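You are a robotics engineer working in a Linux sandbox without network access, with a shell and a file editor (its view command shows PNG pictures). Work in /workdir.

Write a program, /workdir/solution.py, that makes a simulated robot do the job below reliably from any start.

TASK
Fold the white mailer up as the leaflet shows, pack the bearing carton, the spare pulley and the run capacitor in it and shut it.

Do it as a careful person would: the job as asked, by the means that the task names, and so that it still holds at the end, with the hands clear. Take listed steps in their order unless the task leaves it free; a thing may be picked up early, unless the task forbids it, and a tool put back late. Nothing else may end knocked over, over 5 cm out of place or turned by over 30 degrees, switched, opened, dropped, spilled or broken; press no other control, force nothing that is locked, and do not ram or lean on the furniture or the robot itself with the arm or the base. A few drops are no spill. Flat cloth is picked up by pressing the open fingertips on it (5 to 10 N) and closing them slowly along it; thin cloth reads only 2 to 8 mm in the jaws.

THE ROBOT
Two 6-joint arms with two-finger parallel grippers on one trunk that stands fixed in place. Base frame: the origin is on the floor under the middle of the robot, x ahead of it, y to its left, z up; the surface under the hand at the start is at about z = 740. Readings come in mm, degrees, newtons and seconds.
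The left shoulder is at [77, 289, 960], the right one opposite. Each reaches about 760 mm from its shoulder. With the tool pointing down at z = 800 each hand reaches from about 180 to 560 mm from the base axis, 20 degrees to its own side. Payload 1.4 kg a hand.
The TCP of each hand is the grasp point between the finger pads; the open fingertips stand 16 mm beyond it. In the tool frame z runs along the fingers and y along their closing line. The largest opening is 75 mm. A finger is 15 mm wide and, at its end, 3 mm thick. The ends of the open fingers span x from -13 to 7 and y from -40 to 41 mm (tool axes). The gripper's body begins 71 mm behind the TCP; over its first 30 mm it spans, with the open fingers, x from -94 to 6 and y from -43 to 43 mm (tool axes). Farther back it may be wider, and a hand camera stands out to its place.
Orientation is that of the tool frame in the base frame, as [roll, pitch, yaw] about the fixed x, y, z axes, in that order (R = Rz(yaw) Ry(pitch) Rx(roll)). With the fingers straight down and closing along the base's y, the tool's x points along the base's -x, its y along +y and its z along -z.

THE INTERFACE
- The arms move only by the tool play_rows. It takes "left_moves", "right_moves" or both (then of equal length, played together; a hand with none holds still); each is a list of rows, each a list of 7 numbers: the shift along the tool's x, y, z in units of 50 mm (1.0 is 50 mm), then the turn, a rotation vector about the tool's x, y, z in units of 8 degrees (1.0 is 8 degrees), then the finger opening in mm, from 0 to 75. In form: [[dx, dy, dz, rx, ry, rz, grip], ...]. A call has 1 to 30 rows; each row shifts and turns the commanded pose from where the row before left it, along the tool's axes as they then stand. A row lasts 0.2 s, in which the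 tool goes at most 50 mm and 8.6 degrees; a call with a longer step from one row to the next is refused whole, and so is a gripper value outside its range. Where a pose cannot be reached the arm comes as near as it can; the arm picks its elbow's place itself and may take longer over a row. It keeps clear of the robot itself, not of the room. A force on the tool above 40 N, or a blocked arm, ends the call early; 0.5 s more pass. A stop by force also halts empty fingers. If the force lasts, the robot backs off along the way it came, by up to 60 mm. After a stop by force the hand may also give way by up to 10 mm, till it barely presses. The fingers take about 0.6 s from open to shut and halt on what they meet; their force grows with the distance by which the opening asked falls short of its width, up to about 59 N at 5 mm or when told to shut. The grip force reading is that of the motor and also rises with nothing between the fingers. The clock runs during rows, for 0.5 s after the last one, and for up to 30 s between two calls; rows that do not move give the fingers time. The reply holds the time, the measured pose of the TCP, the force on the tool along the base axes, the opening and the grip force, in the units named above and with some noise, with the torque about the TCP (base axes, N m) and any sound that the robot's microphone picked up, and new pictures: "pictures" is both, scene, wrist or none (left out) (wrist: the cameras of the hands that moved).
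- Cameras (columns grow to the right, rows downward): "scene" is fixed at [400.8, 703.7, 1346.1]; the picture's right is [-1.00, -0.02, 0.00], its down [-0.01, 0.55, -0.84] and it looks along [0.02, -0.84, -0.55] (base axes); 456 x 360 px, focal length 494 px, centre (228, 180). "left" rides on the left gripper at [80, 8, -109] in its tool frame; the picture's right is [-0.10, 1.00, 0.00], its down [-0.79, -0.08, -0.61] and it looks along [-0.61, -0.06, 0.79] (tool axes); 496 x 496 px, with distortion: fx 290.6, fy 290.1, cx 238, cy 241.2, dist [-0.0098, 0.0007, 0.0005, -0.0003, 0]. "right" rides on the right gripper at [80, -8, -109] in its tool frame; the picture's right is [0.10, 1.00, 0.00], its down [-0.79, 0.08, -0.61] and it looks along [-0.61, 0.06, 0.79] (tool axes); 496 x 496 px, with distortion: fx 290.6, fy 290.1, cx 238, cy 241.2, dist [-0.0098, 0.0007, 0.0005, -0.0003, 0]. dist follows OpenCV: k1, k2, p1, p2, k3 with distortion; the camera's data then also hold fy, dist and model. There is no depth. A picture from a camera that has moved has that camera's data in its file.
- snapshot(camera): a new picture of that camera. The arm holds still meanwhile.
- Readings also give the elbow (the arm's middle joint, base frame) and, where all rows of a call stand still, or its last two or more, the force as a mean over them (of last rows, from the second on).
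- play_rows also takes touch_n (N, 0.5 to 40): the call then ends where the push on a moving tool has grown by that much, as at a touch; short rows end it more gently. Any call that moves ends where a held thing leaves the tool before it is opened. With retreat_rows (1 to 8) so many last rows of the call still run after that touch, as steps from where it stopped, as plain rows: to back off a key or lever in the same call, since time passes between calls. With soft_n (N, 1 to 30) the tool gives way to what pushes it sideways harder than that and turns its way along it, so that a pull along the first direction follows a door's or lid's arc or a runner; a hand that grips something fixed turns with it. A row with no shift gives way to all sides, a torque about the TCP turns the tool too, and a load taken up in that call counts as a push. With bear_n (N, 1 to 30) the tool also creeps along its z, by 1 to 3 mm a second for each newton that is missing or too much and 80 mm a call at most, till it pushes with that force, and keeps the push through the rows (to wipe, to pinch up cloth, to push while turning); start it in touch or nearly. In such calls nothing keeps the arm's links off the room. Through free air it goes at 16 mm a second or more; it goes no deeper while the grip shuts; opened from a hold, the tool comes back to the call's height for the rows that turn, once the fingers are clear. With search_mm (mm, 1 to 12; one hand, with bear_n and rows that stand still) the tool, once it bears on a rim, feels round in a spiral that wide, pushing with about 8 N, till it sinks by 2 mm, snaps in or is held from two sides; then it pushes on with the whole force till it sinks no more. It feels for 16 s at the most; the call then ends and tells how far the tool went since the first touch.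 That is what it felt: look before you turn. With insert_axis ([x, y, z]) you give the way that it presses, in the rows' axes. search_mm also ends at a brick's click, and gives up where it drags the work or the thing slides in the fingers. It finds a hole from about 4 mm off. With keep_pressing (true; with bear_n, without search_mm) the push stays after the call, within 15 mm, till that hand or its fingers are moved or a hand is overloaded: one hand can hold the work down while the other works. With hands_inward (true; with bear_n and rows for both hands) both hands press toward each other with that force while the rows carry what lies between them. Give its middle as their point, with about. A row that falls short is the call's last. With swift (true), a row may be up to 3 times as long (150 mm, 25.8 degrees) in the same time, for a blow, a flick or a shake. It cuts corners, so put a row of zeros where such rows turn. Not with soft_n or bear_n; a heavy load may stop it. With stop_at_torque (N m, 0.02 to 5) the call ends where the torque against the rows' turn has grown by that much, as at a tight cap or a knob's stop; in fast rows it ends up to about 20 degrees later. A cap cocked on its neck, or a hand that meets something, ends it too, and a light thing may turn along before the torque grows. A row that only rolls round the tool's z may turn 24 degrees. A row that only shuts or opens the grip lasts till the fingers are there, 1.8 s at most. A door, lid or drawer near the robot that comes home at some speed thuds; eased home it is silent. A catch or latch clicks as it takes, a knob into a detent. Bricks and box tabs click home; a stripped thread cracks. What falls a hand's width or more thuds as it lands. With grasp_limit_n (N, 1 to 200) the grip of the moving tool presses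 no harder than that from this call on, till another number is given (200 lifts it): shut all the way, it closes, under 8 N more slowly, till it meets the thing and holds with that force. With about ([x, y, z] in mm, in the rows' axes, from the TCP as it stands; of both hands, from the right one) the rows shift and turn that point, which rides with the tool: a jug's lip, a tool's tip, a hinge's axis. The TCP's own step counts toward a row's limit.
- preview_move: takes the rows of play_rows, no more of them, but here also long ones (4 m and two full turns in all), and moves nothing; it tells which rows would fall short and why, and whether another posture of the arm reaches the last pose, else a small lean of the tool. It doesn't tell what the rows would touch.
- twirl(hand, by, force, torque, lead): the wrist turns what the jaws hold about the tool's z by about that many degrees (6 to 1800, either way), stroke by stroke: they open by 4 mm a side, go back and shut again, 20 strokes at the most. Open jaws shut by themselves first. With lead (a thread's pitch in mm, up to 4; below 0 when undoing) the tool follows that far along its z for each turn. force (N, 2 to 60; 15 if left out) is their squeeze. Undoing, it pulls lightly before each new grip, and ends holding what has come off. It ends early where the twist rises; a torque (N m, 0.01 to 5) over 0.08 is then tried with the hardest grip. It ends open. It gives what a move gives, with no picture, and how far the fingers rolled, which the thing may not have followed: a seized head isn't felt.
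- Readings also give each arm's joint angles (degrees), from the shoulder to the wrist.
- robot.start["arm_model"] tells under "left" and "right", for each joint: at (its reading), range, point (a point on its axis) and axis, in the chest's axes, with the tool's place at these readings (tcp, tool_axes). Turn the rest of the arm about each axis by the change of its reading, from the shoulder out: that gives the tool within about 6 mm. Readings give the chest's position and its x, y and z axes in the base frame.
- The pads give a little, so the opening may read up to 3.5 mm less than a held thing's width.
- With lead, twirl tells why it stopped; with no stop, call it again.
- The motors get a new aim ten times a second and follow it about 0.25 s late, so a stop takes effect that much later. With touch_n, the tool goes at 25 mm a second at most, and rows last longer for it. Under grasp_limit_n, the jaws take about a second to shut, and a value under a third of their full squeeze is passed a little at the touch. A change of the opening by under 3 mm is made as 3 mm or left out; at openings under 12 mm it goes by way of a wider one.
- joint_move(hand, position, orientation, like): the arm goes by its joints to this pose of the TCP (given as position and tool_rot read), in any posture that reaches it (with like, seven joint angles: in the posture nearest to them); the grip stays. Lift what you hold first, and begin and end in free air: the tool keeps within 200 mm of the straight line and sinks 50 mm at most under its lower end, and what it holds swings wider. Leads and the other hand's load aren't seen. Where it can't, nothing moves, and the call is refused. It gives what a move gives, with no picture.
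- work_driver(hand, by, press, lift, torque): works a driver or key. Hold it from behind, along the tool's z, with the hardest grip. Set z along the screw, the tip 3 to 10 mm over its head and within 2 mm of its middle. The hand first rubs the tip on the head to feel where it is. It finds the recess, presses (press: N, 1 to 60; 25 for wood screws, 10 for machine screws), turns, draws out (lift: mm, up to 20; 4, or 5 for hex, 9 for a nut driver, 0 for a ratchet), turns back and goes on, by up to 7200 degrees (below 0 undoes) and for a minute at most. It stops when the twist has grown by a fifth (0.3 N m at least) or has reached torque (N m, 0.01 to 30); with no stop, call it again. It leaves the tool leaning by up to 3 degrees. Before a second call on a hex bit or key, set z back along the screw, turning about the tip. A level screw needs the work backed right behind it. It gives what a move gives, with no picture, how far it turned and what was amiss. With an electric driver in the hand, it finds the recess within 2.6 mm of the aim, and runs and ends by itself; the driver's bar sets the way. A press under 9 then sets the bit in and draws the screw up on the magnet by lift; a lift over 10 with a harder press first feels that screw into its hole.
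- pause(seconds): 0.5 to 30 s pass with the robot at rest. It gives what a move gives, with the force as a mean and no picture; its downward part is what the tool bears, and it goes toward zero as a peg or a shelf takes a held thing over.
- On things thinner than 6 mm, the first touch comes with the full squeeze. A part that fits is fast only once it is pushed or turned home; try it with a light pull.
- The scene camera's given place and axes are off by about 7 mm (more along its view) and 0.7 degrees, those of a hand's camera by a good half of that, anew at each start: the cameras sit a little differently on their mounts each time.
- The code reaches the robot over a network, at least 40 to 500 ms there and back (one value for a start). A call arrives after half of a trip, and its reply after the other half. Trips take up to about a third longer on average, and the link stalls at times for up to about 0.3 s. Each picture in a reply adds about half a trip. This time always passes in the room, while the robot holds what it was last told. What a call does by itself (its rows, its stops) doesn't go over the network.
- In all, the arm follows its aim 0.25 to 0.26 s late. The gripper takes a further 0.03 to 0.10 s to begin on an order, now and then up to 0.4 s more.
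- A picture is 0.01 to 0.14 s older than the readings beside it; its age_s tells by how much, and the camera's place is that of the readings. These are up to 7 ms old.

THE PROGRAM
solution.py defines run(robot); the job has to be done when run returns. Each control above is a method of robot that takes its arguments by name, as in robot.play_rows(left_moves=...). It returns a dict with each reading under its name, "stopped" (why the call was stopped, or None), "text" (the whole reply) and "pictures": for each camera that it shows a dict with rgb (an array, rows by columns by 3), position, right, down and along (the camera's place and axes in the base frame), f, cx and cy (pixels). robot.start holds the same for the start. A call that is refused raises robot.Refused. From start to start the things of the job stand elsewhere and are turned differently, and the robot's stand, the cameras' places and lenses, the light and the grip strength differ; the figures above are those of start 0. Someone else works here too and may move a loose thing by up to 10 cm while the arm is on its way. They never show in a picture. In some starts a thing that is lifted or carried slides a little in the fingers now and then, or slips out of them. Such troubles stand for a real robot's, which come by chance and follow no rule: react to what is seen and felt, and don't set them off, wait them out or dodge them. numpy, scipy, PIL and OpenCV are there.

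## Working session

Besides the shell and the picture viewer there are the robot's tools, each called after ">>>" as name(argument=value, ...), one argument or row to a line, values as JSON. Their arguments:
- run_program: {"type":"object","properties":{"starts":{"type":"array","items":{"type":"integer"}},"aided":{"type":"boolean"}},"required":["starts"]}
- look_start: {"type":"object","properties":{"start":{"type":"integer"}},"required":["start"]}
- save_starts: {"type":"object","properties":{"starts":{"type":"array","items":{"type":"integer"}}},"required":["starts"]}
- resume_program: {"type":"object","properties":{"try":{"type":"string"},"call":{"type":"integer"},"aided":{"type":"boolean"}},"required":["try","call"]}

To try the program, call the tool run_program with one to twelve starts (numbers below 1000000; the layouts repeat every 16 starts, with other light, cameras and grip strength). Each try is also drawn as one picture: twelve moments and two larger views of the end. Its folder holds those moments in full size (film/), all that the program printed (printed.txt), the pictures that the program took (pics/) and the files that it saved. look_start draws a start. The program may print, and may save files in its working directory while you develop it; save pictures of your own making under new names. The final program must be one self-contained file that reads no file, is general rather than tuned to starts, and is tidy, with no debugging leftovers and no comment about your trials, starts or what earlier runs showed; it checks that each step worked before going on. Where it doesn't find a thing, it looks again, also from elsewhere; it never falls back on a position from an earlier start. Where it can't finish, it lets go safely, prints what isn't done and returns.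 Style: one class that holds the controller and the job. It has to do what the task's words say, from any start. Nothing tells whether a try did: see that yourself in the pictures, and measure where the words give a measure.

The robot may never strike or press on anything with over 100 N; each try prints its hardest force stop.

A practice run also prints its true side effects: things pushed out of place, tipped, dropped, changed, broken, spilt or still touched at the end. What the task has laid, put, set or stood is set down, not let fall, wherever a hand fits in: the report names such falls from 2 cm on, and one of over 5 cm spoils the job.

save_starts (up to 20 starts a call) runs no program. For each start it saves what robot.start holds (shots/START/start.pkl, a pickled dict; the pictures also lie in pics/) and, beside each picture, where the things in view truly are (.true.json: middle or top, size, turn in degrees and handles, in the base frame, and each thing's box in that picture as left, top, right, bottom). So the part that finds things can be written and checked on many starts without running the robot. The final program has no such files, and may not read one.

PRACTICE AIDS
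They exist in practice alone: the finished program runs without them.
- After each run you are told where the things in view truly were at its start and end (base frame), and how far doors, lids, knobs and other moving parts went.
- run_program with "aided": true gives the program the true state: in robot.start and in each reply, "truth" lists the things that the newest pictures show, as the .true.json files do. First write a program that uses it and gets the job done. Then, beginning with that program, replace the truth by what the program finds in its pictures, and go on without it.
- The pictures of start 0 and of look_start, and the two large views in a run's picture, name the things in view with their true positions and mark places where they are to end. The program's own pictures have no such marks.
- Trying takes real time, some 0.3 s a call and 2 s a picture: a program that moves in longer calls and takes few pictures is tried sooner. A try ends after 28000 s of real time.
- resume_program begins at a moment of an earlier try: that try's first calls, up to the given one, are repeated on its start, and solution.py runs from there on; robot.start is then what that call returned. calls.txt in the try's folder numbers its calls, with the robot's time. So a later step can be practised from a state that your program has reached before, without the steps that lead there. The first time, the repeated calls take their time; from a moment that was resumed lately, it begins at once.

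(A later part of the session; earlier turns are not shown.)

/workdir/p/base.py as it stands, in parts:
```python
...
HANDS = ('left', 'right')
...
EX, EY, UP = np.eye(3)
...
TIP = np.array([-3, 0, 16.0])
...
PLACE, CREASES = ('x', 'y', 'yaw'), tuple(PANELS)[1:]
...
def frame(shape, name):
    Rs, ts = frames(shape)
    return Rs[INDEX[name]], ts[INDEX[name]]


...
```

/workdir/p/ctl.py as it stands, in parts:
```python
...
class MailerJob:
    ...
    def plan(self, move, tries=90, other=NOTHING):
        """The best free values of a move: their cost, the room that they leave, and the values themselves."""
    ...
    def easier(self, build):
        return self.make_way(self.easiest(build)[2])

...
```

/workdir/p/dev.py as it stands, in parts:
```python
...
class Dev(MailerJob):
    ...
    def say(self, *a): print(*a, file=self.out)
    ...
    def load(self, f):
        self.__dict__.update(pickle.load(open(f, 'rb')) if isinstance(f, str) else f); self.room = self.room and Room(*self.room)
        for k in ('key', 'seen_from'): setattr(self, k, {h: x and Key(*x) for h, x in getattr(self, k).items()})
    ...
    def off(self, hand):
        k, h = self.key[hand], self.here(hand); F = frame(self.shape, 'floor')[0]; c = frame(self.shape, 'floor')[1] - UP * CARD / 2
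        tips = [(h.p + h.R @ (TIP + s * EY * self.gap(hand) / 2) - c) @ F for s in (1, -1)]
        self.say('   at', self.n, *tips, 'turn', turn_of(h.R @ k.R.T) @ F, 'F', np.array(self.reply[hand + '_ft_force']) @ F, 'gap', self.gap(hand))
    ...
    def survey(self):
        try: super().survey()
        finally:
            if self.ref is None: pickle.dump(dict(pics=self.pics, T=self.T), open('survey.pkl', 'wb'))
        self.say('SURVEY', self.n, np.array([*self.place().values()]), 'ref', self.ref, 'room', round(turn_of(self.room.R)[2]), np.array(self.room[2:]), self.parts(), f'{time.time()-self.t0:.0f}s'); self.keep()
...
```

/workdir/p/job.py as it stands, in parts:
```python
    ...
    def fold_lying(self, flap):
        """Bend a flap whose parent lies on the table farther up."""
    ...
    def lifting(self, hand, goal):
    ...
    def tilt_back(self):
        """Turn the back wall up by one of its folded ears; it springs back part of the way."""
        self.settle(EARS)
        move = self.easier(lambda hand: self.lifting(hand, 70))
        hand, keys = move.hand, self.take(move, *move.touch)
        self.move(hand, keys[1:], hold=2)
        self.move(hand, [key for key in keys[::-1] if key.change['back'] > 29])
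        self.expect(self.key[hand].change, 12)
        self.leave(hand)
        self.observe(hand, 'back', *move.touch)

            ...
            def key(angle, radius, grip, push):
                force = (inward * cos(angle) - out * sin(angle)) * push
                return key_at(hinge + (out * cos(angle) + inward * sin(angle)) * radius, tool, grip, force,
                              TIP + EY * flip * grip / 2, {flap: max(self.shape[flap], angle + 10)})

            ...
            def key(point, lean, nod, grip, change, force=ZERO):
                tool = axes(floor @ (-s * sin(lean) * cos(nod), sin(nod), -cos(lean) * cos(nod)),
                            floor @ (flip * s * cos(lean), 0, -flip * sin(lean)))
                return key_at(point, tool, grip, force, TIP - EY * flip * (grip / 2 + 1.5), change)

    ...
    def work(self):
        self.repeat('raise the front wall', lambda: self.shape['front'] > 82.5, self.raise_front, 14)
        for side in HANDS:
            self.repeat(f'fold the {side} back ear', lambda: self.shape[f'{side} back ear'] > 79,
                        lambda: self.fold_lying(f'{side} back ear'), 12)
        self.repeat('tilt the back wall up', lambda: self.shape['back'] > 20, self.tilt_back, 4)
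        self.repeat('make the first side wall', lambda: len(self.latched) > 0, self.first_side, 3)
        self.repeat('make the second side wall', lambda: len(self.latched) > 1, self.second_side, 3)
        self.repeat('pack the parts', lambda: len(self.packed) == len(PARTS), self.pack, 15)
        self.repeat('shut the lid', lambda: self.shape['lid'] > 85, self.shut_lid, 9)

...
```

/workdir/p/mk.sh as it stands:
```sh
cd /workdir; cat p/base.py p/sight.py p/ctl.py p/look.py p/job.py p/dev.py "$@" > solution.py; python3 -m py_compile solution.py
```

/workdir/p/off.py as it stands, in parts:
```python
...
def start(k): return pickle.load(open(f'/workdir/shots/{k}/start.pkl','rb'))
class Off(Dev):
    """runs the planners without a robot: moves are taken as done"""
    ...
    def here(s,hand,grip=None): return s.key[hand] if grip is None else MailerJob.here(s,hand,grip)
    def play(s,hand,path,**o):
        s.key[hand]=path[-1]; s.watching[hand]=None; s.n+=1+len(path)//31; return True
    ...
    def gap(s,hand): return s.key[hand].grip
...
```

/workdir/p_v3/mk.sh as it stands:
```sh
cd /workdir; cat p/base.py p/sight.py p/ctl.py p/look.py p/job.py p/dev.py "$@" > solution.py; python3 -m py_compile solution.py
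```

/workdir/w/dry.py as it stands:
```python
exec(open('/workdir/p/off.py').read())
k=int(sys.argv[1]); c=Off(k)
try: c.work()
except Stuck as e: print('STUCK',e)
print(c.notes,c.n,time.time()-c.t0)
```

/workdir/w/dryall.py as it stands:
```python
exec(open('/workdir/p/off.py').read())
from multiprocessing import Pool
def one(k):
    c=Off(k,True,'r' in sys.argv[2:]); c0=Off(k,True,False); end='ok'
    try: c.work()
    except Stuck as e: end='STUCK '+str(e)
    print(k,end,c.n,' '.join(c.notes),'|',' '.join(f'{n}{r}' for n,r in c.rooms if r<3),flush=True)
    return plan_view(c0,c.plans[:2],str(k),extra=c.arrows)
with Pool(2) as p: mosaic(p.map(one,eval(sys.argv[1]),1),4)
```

```bash
cd /workdir && sed 's/  */ /g; s/\[ /[/g; s/\.\([] ]\)/\1/g' runs/051_start10/out.txt | sed "s,\.0,,g" | cut -c1-170 | sed -n 1,175p | grep -v '^==' | tail -120
```

```text
# 39 r 2 [327 -224 -115] run:2/-11 
# 46 r 2 [326 -223 -114] front=6 run:2/-11 g[70]
 plan r pinching q18 gap16 (1, -1) [35 0]
TXT 51 stopped in row 10 (right hand): the force on the tool passed its limit at 40 N (the readings are from after the stop); the commanded pose is now the measured one
# 55 r 2 [330 -225 -115] front=13 run:2/-11 g[70]
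 plan r pinching q17 gap19 (1, -1) [35 0]
# 63 r 2 [332 -226 -115] front=22 run:2/-11 g[68]
 plan r pinching q16 gap22 (1, -1) [35 0]
# 71 r 2 [336 -227 -115] front=32 run:2/-11 g[68]
 plan r pinching q15 gap26 (1, -1) [35 0]
# 77 r 2 [339 -230 -116] front=41 run:2/-11 
 plan r pinching q15 gap28 (1, -1) [35 0]
# 83 r 2 [339 -230 -116] front=58 spa:17/0 run:2/-11 
 plan r pinching q14 gap30 (1, -1) [35 0]
TXT 86 stopped in row 13 (right hand): the force on the tool passed its limit at 40 N (the readings are from after the stop); the commanded pose is now the measured one
# 91 r 2 [359 -241 -118] front=44 spa:17/0 run:2/-11 
 plan r pinching q10 gap38 (1, -1) [35 0]
# 97 r 2 [359 -241 -118] front=69 spa:17/0 run:2/-11 
 SLIDE 97 [364 -195 -144]
 plan r sliding q36 gap11 -1 [0 0]
# 106 r 2 [365 -198 -144] front=69 run:2/-11 g[2]
 plan r overbending q21 gap2 -1 [-39 22 25 7]
# 116 r 2 [368 -198 -144] front=82 lfe=-10 rfe=-10 bea:14/-20 run:2/-11 g[2]
 plan r overbending q22 gap2 -1 [-29 23 26 10]
# 126 r 2 [371 -198 -144] front=85 lfe=-11 rfe=-11 run:2/-11 g[2]
 plan r pinching q10 gap38 (-1, 1) [85 0]
# 129 r 2 [371 -198 -144] front=85 lfe=-11 rfe=-11 
# 136 r 2 [365 -201 -144] front=85 lfe=-11 lbe=7 rfe=-11 g[70]
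 plan r pinching q9 gap38 (-1, 1) [85 0]
# 144 r 2 [356 -206 -144] front=85 lfe=-11 lbe=12 rfe=-11 spa:13/0 g[70]
 plan r pinching q8 gap37 (-1, 1) [85 0]
# 152 r 2 [351 -209 -144] front=85 lfe=-11 lbe=20 rfe=-11 run:8/-2 g[68]
 plan r pinching q8 gap33 (-1, 1) [85 0]
TXT 157 stopped in row 8 (right hand): the force on the tool passed its limit at 40 N (the readings are from after the stop); the commanded pose is now the measured one
# 161 r 2 [348 -211 -144] front=84 lfe=-11 lbe=12 rfe=-11 bea:3/-11 spa:14/0 g[58]
 plan r pinching q8 gap31 (-1, 1) [85 0]
# 169 r 2 [342 -213 -144] front=84 lfe=-11 lbe=20 rfe=-11 g[68]
 plan r pinching q7 gap25 (-1, 1) [85 0]
TXT 175 stopped in row 1 (right hand): the force on the tool passed its limit at 40 N (the readings are from after the stop); the commanded pose is now the measured one
# 178 r 2 [338 -217 -144] front=84 lfe=-11 lbe=31 rfe=-11 g[68]
 SLIDE 178 [364 -180 -140]
 plan l sliding q8 gap24 -1 [0 0]
# 182 l 2 [337 -217 -144] front=84 lfe=-11 lbe=31 rfe=-11 run:2/-11 
# 189 l 2 [362 -188 -141] front=84 lfe=-11 lbe=31 rfe=-11 run:3/-11 g[2]
 plan r pinching q9 gap38 (-1, 1) [85 0]
# 194 r 2 [362 -188 -141] front=84 lfe=-11 lbe=31 rfe=-11 
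TXT 196 stopped in row 15 (right hand): the force on the tool passed its limit at 40 N (the readings are from after the stop); the commanded pose is now the measured one
# 200 r 2 [358 -191 -141] front=84 lfe=-11 lbe=34 rfe=-11 
 plan r pinching q8 gap38 (-1, 1) [85 0]
TXT 203 stopped in row 22 (right hand): the arm was blocked (hand on something outside); the commanded pose is now the measured one
# 207 r 2 [354 -193 -141] front=84 lfe=-11 lbe=34 rfe=-11 
 plan r pinching q8 gap38 (-1, 1) [85 0]
TXT 210 stopped in row 22 (right hand): the arm was blocked (hand on something outside); the commanded pose is now the measured one
# 214 r 2 [352 -196 -141] front=84 lfe=-11 lbe=71 rfe=-10 run:11/-89 
 plan r pinching q8 gap32 (-1, 1) [85 0]
TXT 217 stopped in row 22 (right hand): the arm was blocked (hand on something outside); the commanded pose is now the measured one
# 222 r 2 [351 -196 -142] front=84 lfe=-11 lbe=83 rfe=-10 
 plan r pinching q8 gap23 (-1, 1) [85 0]
# 226 r 2 [351 -196 -142] front=84 lfe=-11 lbe=83 rfe=-11 
# 233 r 2 [354 -194 -141] front=84 lfe=-11 lbe=83 rfe=-11 rbe=6 g[70]
 plan r pinching q7 gap23 (-1, 1) [85 0]
# 241 r 2 [358 -190 -141] front=84 lfe=-11 lbe=82 rfe=-11 rbe=19 g[68]
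 plan r pinching q8 gap23 (-1, 1) [86 -7]
# 249 r 2 [362 -186 -141] front=84 lfe=-11 lbe=82 rfe=-11 rbe=32 g[70]
 plan r pinching q7 gap20 (-1, 1) [84 -8]
# 255 r 2 [363 -184 -141] front=84 lfe=-12 lbe=82 rfe=-11 rbe=65 
 plan r pinching q7 gap20 (-1, 1) [84 -8]
TXT 258 stopped in row 19 (right hand): the force on the tool passed its limit at 40 N (the readings are from after the stop); the commanded pose is now the measured one
REFUSED 258 joint_move was refused: it found no way there; nothing moved
# 263 r 2 [362 -185 -142] front=84 lfe=-11 lbe=82 rfe=-11 rbe=80 
 plan r lifting q21 gap15 1 [27 85]
# 272 r 2 [366 -175 -142] front=84 back=29 lfe=-11 lbe=82 rfe=-11 rbe=80 g[2]
 SLIDE 272 [364 -195 -92]
 plan r sliding q36 gap24 -1 [0 0]
# 275 r 2 [366 -175 -142] front=84 back=29 lfe=-11 lbe=82 rfe=-11 rbe=80 !! y:4 
# 283 r 2 [373 -202 -93] front=85 back=26 lfe=-11 lbe=82 rfe=-11 rbe=80 !! x:-4 g[2]
 plan r holding_front q29 gap10 -1 [55 23]
# 286 r 2 [373 -202 -93] front=85 back=26 lfe=-11 lbe=82 rfe=-11 rbe=80 
# 292 l 2 [378 -204 -95] front=86 back=26 lfe=-11 lbe=82 rfe=-11 rbe=80 g[2]
 plan l sweeping q28 gap12 1 [-92 30 -9]
# 300 r 2 [377 -206 -96] front=85 back=25 lfe=80 lbe=82 rfe=-11 rbe=80 bea:20/-2 run:8/19 
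 plan l holding_front q30 gap11 1 [52 25]
# 304 l 2 [377 -206 -96] front=85 back=25 lfe=80 lbe=82 rfe=-11 rbe=80 bea:20/-2 run:8/19 
# 310 r 2 [377 -206 -96] front=85 back=25 lfe=80 lbe=82 rfe=-11 rbe=80 bea:20/-2 g[2]
 plan r sweeping q21 gap12 1 [-91 37 -20]
# 324 l 5 [382 -206 -95] front=83 back=25 lfe=80 lbe=82 rfe=92 rbe=80 !! x:-4 front:7 back:-20 lfe:-63 rfe:-37 
 plan l holding_front q26 gap14 1 [50 25]
# 327 l 2 [393 -206 -99] front=84 back=25 lfe=80 lbe=82 rfe=92 rbe=80 !! x:6 y:-6 front:49 back:-18 lfe:-93 rfe:-35 rbe:-31 spa:16/0 run:10/-8 
TROUBLE 327 fold the right front ear the left hand has no room
# 331 l 3 [401 -206 -101] front=85 back=26 lfe=80 lbe=82 rfe=92 rbe=80 !! front:67 back:-21 lfe:-111 rfe:-36 rbe:-20 bea:12/-2 spa:15/0 run:185/58 
TROUBLE 331 fold the right front ear the left hand has no room
# 333 l 2 [401 -206 -101] front=85 back=26 lfe=80 lbe=82 rfe=92 rbe=80 !! x:-4 front:67 back:-21 lfe:-111 li:5 rfe:-35 run:185/58 
TROUBLE 333 make the first side wall could not fold the right front ear: the left hand has no room
# 335 l 2 [401 -206 -101] front=85 back=26 lfe=80 lbe=82 rfe=92 rbe=80 !! x:-4 front:67 back:-21 lfe:-111 li:5 rfe:-35 run:185/58 
 DRAG 335 run capacitor [411 41] [517 105]
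 plan l dragging q31 gap23 1 [0 25 25]
# 340 l 3 [401 -206 -101] front=85 back=26 lfe=80 lbe=82 rfe=92 rbe=79 !! x:-5 front:68 back:-21 lfe:-109 rfe:-35 
 plan l dragging q18 gap38 1 [-5 36 29]
# 343 l 2 [401 -206 -101] front=153 back=26 lfe=80 lbe=82 rfe=92 rbe=80 !! back:-21 lfe:-109 rfe:-35 
# 349 l 2 [402 -206 -101] front=85 back=5 lfe=80 lbe=82 rfe=92 rbe=80 !! x:-4 front:68 lfe:-109 rfe:-35 
 DRAG 349 bearing carton [698 -224] [719 -118]
 plan r dragging q2 gap1 1 [6 42 50]
# 353 r 2 [404 -207 -101] front=118 back=26 lfe=80 lbe=82 rfe=52 rbe=80 !! back:-21 lfe:-120 li:8 bea:14/7 
TXT 357 right hand out of reach, approached as far as the arm can: row 2 (row 2: the arm is stretched; short by 5 mm and 0 degrees)
# 361 r 2 [404 -207 -101] front=114 back=26 lfe=80 lbe=82 rfe=53 rbe=80 ri=10 !! x:14 back:-23 lfe:-120 lw:-22 rbe:-39 bea? run:6/-86 
 SEARCH 370 ['bea'] 6 bea:9/1
 DRAG 370 bearing carton [702 -212] [627 201]
TROUBLE 371 make the first side wall the right hand has no room
# 373 r 2 [404 -207 -101] front=85 back=26 lfe=80 lbe=82 rfe=53 rbe=80 ri=18 !! x:-4 back:-21 lfe:-120 bea:12/1 
 DRAG 373 bearing carton [705 -214] [726 -130]
 plan r dragging q2 gap0 1 [30 42 50]
# 376 r 2 [404 -207 -101] front=88 back=26 lfe=80 lbe=82 rfe=53 rbe=80 ri=18 !! x:-4 back:-20 lfe:-120 bea:11/1 
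# 382 r 2 [404 -207 -101] front=88 back=26 lfe=80 lbe=82 rfe=53 rbe=80 ri=19 !! back:-20 lfe:-120 bea:15/2 
 SLIDE 382 [380 -150 -96]
 plan r sliding q39 gap24 -1 [0 0]
# 391 r 5 [402 -206 -101] front=85 back=26 lfe=80 lbe=82 rfe=92 rbe=80 !! front:57 back:-21 lfe:-83 rfe:-36 ri:7 bea:10/2 
TROUBLE 391 make the first side wall the right hand has no room
# 393 r 2 [401 -206 -101] front=85 back=26 lfe=80 lbe=82 rfe=92 rbe=80 ri=11 rw=-7 !! x:18 y:-8 front:56 back:-25 lfe:-84 lw:-14 rfe:-48 
STUCK could not make the first side wall: the right hand has no room
END 393 2153s, in calls 1960s
```

```bash
cd /workdir && for d in runs/046_* runs/047_* runs/048_* runs/051_*; do echo $d; ls -l --time-style=full-iso $d | awk '{print $7, $9}' | sort | sed -n '2,3p;$p'; done; head -30 runs/051_start10/calls.txt | cut -c1-150; ls runs/051_start10 | grep -v pkl; nproc; free -m; ps aux | head -20
```

```text
runs/046_start1
00:00:00.000000000 calls.txt
00:00:00.000000000 film.png
07:41:23.733364395 film
runs/046_start4
00:00:00.000000000 calls.txt
00:00:00.000000000 film.png
07:41:19.049364224 film
runs/047_start10
00:00:00.000000000 calls.txt
00:00:00.000000000 film.png
08:22:30.653454559 film
runs/047_start15
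00:00:00.000000000 calls.txt
00:00:00.000000000 film.png
08:29:37.641470165 film
runs/048_start10
00:00:00.000000000 calls.txt
00:00:00.000000000 film.png
08:32:58.177477495 film
runs/051_start10
00:00:00.000000000 calls.txt
00:00:00.000000000 film.png
09:23:48.997589000 film
1 7.6 s play_rows
2 11.3 s play_rows
3 11.4 s snapshot
4 15.4 s play_rows
5 15.7 s snapshot
6 18.9 s play_rows
7 19.1 s snapshot
8 22.1 s play_rows
9 22.2 s snapshot
10 24.7 s play_rows
11 24.8 s snapshot
12 29.6 s play_rows
13 29.8 s snapshot
14 32.6 s play_rows
15 32.9 s snapshot
16 37.8 s play_rows
17 41.5 s play_rows
18 41.6 s snapshot
19 43.9 s play_rows
20 44.0 s snapshot
21 46.6 s play_rows
22 46.8 s snapshot
23 49.5 s play_rows
24 49.6 s snapshot
25 52.3 s play_rows
26 52.4 s snapshot
27 54.7 s play_rows
28 54.9 s snapshot
29 58.3 s play_rows
30 58.4 s snapshot
calls.txt
film
film.png
out.txt
pics
printed.txt
solution.py
2
               total        used        free      shared  buff/cache   available
Mem:            3984         335        3549          13         325        3649
Swap:              0           0           0
USER       PID %CPU %MEM    VSZ   RSS TTY      STAT START   TIME COMMAND
root         1  0.2  0.3  66008 13724 ?        S<Ll 03:24   0:46 /process_api --firecracker-init --addr 0.0.0.0:2024 --max-ws-buffer-size 32768 --block-local-connections --log-vsock-port 5002 --control-vsock-port 5001 --listen-vsock-port 2024 --tcp-readiness-only --auth-required
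root         2  0.0  0.0      0     0 ?        S    03:24   0:00 [kthreadd]
root         3  0.0  0.0      0     0 ?        S    03:24   0:00 [pool_workqueue_release]
root         4  0.0  0.0      0     0 ?        I<   03:24   0:00 [kworker/R-rcu_gp]
root         5  0.0  0.0      0     0 ?        I<   03:24   0:00 [kworker/R-sync_wq]
root         6  0.0  0.0      0     0 ?        I<   03:24   0:00 [kworker/R-kvfree_rcu_reclaim]
root         7  0.0  0.0      0     0 ?        I<   03:24   0:00 [kworker/R-slub_flushwq]
root         8  0.0  0.0      0     0 ?        I<   03:24   0:00 [kworker/R-netns]
root        10  0.0  0.0      0     0 ?        I<   03:24   0:00 [kworker/0:0H-kblockd]
root        13  0.0  0.0      0     0 ?        I<   03:24   0:00 [kworker/R-mm_percpu_wq]
root        14  0.0  0.0      0     0 ?        S    03:24   0:00 [ksoftirqd/0]
root        15  0.0  0.0      0     0 ?        I    03:24   0:01 [rcu_preempt]
root        16  0.0  0.0      0     0 ?        S    03:24   0:00 [rcu_exp_par_gp_kthread_worker/0]
root        17  0.0  0.0      0     0 ?        S    03:24   0:00 [rcu_exp_gp_kthread_worker]
root        18  0.0  0.0      0     0 ?        S    03:24   0:00 [migration/0]
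root        19  0.0  0.0      0     0 ?        I<   03:24   0:00 [kworker/R-vmap_drain]
root        20  0.0  0.0      0     0 ?        I<   03:24   0:00 [kworker/R-vmap_drain_helpers]
root        21  0.0  0.0      0     0 ?        S    03:24   0:00 [cpuhp/0]
root        22  0.0  0.0      0     0 ?        S    03:24   0:00 [cpuhp/1]
```

```bash
cd /workdir && for d in runs/04[5-9]_* runs/05*; do echo $d $(tail -1 $d/out.txt) $(stat -c %y $d | cut -c12-19) $(stat -c %y $d/pics | cut -c12-19) $(stat -c %w $d | cut -c12-19) $(tail -1 $d/calls.txt); done; cat runs/051_start10/printed.txt | head
```

```text
runs/045_start0 n 566 07:01:37 07:01:08 06:59:59 566 913.2 s snapshot
runs/046_start1 END 34 86s 07:41:23 07:41:00 07:39:50 34 80.4 s snapshot
runs/046_start4 END 35 82s 07:41:19 07:40:57 07:39:50 35 72.2 s snapshot
runs/047_start10 END 108 309s 08:22:30 08:22:12 08:17:03 108 273.5 s snapshot
runs/047_start15 END 266 740s 08:29:37 08:29:22 08:17:03 266 541.4 s snapshot
runs/048_start10 08:32:58 08:32:49 08:31:57 36 67.0 s snapshot
runs/049_start10 END 75 113s 08:35:30 08:35:20 08:33:26 75 163.7 s snapshot
runs/050_start15 END 85 78s 08:38:46 08:38:39 08:36:35 85 159.0 s snapshot
runs/051_start10 END 393 2153s, in calls 1960s 09:23:49 09:22:54 08:47:04 392 1002.0 s snapshot
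```

```bash
cd /workdir
cat > w/t1.py <<'E'
exec(open('/workdir/p/off.py').read())
c=Off('/workdir/runs/051_start10/st263.pkl')
base=dict(c.shape)
for place in ((362,-185,-142),(366,-170,-138),(350,-230,-150),(380,-120,-128),(340,-200,-130),(390,-150,-97),(345,170,-42)):
    out=[]
    for b0,goal in ((0,70),(0,85),(0,100),(29,95),(29,110),(45,90)):
        c.shape={**base,**dict(zip(PLACE,place)),'back':b0}; c.blocks={}
        r=[(round(c.plan(c.lifting(h,goal),90)[1])) for h in HANDS]
        out.append(f'{b0}>{goal}:{r}')
    print(place,*out)
E
python3 w/t1.py
```

```text
(362, -185, -142) 0>70:[-61, 20] 0>85:[-87, 15] 0>100:[-108, 4] 29>95:[-56, 16] 29>110:[-79, 5] 45>90:[-22, 15]
(366, -170, -138) 0>70:[-56, 20] 0>85:[-81, 15] 0>100:[-104, 1] 29>95:[-51, 16] 29>110:[-75, 5] 45>90:[-15, 15]
(350, -230, -150) 0>70:[-67, 17] 0>85:[-97, 15] 0>100:[-120, 2] 29>95:[-70, 15] 29>110:[-91, -1] 45>90:[-33, 15]
(380, -120, -128) 0>70:[-44, 15] 0>85:[-67, 12] 0>100:[-90, -6] 29>95:[-39, 17] 29>110:[-62, 4] 45>90:[-2, 15]
(340, -200, -130) 0>70:[-52, 10] 0>85:[-77, 4] 0>100:[-100, -15] 29>95:[-47, 7] 29>110:[-70, -11] 45>90:[-10, 6]
(390, -150, -97) 0>70:[-27, 7] 0>85:[-50, -18] 0>100:[-44, -37] 29>95:[-22, 9] 29>110:[-45, -20] 45>90:[6, 15]
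(345, 170, -42) 0>70:[16, -55] 0>85:[8, -81] 0>100:[-2, -103] 29>95:[12, -49] 29>110:[-9, -73] 45>90:[11, -14]
```

```bash
cd /workdir && python3 - <<'E'
import re
s=open('p/job.py').read()
s=s.replace("move = self.easier(lambda hand: self.lifting(hand, 70))","move = self.easier(lambda hand: self.lifting(hand, 92))")
s=s.replace("if key.change['back'] > 29])","if key.change['back'] > 45])")
s=s.replace("""\"\"\"Turn the back wall up by one of its folded ears; it springs back part of the way.\"\"\"""","""\"\"\"Turn the back wall up by one of its folded ears, so far that the lid's weight cannot tip the mailer over.\"\"\"""")
s=s.replace("lambda: self.shape['back'] > 20, self.tilt_back, 4)","lambda: self.shape['back'] > 34, self.tilt_back, 4)")
open('p/job.py','w').write(s)
E
cat > p/x1.py <<'E'
def exp(c):
    c.survey()
    F=open('f.txt','w',buffering=1); play=c.play
    def chunked(hand,path,**o):
        name=[f.name for f in traceback.extract_stack()]
        if not('prise' in name or 'close_over' in name) or len(path)<4 or not any(k.force.any() for k in path): return play(hand,path,**o)
        for i in range(0,len(path),4):
            ok=play(hand,path[i:i+4],**o); k,h=path[i:i+4][-1],c.here(hand); Rf,ce=frame(c.shape,'floor'); ce=ce-UP*1.5
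            tips=[(h.p+h.R@(TIP+s*EY*c.gap(hand)/2)-ce)@Rf for s in(1,-1)]; want=[(k.p+k.R@(TIP+s*EY*k.grip/2)-ce)@Rf for s in(1,-1)]; j=int(want[1][2]<want[0][2]) 
            print(c.n,'P' if 'prise' in name else 'C',i,'roll',round(np.degrees(np.arccos(-k.R[2,2]))),round(np.degrees(np.arccos(-h.R[2,2]))),'gap',round(k.grip),round(c.gap(hand)),'low',(tips[j]-want[j]).round(),'F',(np.array(c.reply[hand+'_ft_force'])@Rf).round(),round(-k.force[2]),'' if ok else 'STOP',file=F)
            if not ok: return False
        return True
    c.play=chunked
    flap='front' if c.robot.start['left_position'][1]*10%2<1 else 'left back ear'
    c.say(flap)
    if flap!='front': c.settle=lambda stage: None
    for i in range(6):
        c.fold_lying(flap); print('#',c.shape[flap],file=F)
        if c.shape[flap]>66: break
E
python3 - <<'E'
import pickle
for k in range(16):
    s=pickle.load(open(f'/workdir/shots/{k}/start.pkl','rb')); print(k,s['left_position'][1]*10%2<1,end='; ')
E
sh p/mk.sh p/x1.py; python3 w/dryall.py "range(16)" 2>&1 | sort -n | cut -c1-220
```

```text
0 False; 1 False; 2 True; 3 True; 4 False; 5 False; 6 False; 7 False; 8 True; 9 True; 10 True; 11 False; 12 True; 13 False; 14 True; 15 True; 0 ok 308 drag s 597>648 slide[388,-150,-96] drag r 634>497 | r:lifting-8
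1 ok 321 drag s 549>615 slide[364,-180,-140] slide[388,-165,-96] drag r 691>499 | 
2 ok 324 drag b 537>623 slide[364,-180,-140] slide[388,-150,-96] drag r 629>554 | 
3 ok 322 slide[364,-165,-136] slide[372,-150,-92] drag r 521>517 drag s 696>501 | 
4 ok 322 slide[348,75,-52] drag b 417>498 slide[420,180,-72] slide[396,135,-84] | r:rolling-1
5 ok 323 drag b 586>631 slide[340,-195,-140] slide[396,-150,-100] drag b 631>498 | r:lifting-27
6 ok 310 slide[364,-180,-140] slide[380,-165,-96] drag r 555>516 drag s 651>500 | 
7 ok 313 drag s 707>541 drag b 740>636 slide[388,-150,-96] drag r 578>490 | 
8 ok 309 slide[364,-135,-128] drag b 387>480 slide[388,150,-84] drag r 330>411 | r:lifting-23
9 ok 314 drag s 714>622 slide[364,-180,-140] slide[388,-150,-96] drag b 703>506 | l:carrying2
10 ok 316 slide[364,-180,-140] slide[364,-150,-92] drag r 627>502 | 
11 ok 315 slide[356,-165,-136] slide[388,-150,-96] drag r 548>501 | r:lifting-8
12 ok 337 slide[340,0,-61] drag s 428>478 slide[364,150,-48] drag b 383>458 slide[396,195,-80] slide[396,135,-84] | 
13 ok 307 slide[364,-180,-140] slide[380,-150,-92] drag r 581>522 | 
14 ok 335 slide[340,-180,-148] drag b 538>507 slide[380,-150,-96] drag r 618>500 drag s 698>501 drag s 501>489 drag s 489>472 | r:lifting-3 r:dragging1
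15 ok 323 slide[332,60,-73] drag r 364>337 slide[396,195,-80] slide[396,135,-84] drag s 490>463 | l:lifting-12
```

```bash
cd /workdir && for k in 5 8 15 0; do python3 w/dry.py $k 2>&1 | grep -A4 "lifting" | grep -v "^==\|^--" | cut -c1-150 | head -12; echo; done
```

```text
  plan r lifting [10763.1   -27.3] 1 [24.8 90. ]
     [-24.  36.  12.  62.  18.  21.] room 26 {'leaf': -11}
     [ 47.  29.  60.  16. -64. 107.] room 11 {'front/b7': -8, 'table': -19, 'plank': -31}
  SLIDE 90 [ 396. -150. -100.]
  plan r lifting [ 5.9 11.8] 1 [46.6 85.3]
  plan l rolling [ 0.2 15.2] 1 [ 0. 52. 20. 28.]
  plan l holding_side [ 0.  27.6] -1 [-5. 25.]
  plan r rolling [ 8.4 14.4] -1 [13.7 48.7 39.7 33.7]

  plan r lifting [14019.6   -22.9] 1 [22.5 86.9]
     [-10.  42.  -1.  66.  18.  24.] room 22 {'besi': -27}
     [-7. 46.  7. 53. 18. 26.] room 35 {'besi': -5}
     [ 49.  31.  64. -19. -66.  73.] room 21 {'front/b7': -13, 'table': -26, 'plank': -26}
  plan l lifting [ 6.8 10.9] -1 [45.4 85.3]
  plan r rolling [ 0.2 15.2] -1 [ 0. 52. 20. 28.]
  plan r holding_side [ 0.  27.6] -1 [-5. 25.]
  plan l rolling [ 0.  17.9] 1 [ 0. 52. 20. 28.]

  plan l lifting [3868.   -11.6] -1 [34.8 90. ]
     [ -6.  73. -52. 100. -20. -14.] room -12 {}
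     [-51.  23.  64. -25.  49. -53.] room 21 {'plank': -13}
  DRAG 80 run capacitor [323. 439.] [263. 469.]
  plan l lifting [ 5.7 11.4] -1 [46.  85.1]
  plan r rolling [38.3  9. ] -1 [-20.   40.   46.8  25.3]
  plan r holding_side [ 0. 23.] -1 [-5. 25.]
  plan l rolling [ 0.  17.9] 1 [ 0. 52. 20. 28.]

  plan r lifting [3152.9   -8.3] 1 [27.4 84. ]
     [-11.  50. -12.  74.  20.  22.] room 14 {'leaf': -10}
     [ 44.  27.  67. -27. -60.  62.] room 18 {'front/b8': -4, 'table': -12, 'plank': -12}
  SLIDE 77 [ 388. -150.  -96.]
  plan r lifting [ 6.1 11.3] 1 [45.8 85.3]
  plan l rolling [ 0.2 15.2] 1 [ 0. 52. 20. 28.]
  plan l holding_side [ 0.  27.6] -1 [-5. 25.]
  plan r rolling [ 6.3 13.9] -1 [ 6.4 45.4 37.  28.2]
```

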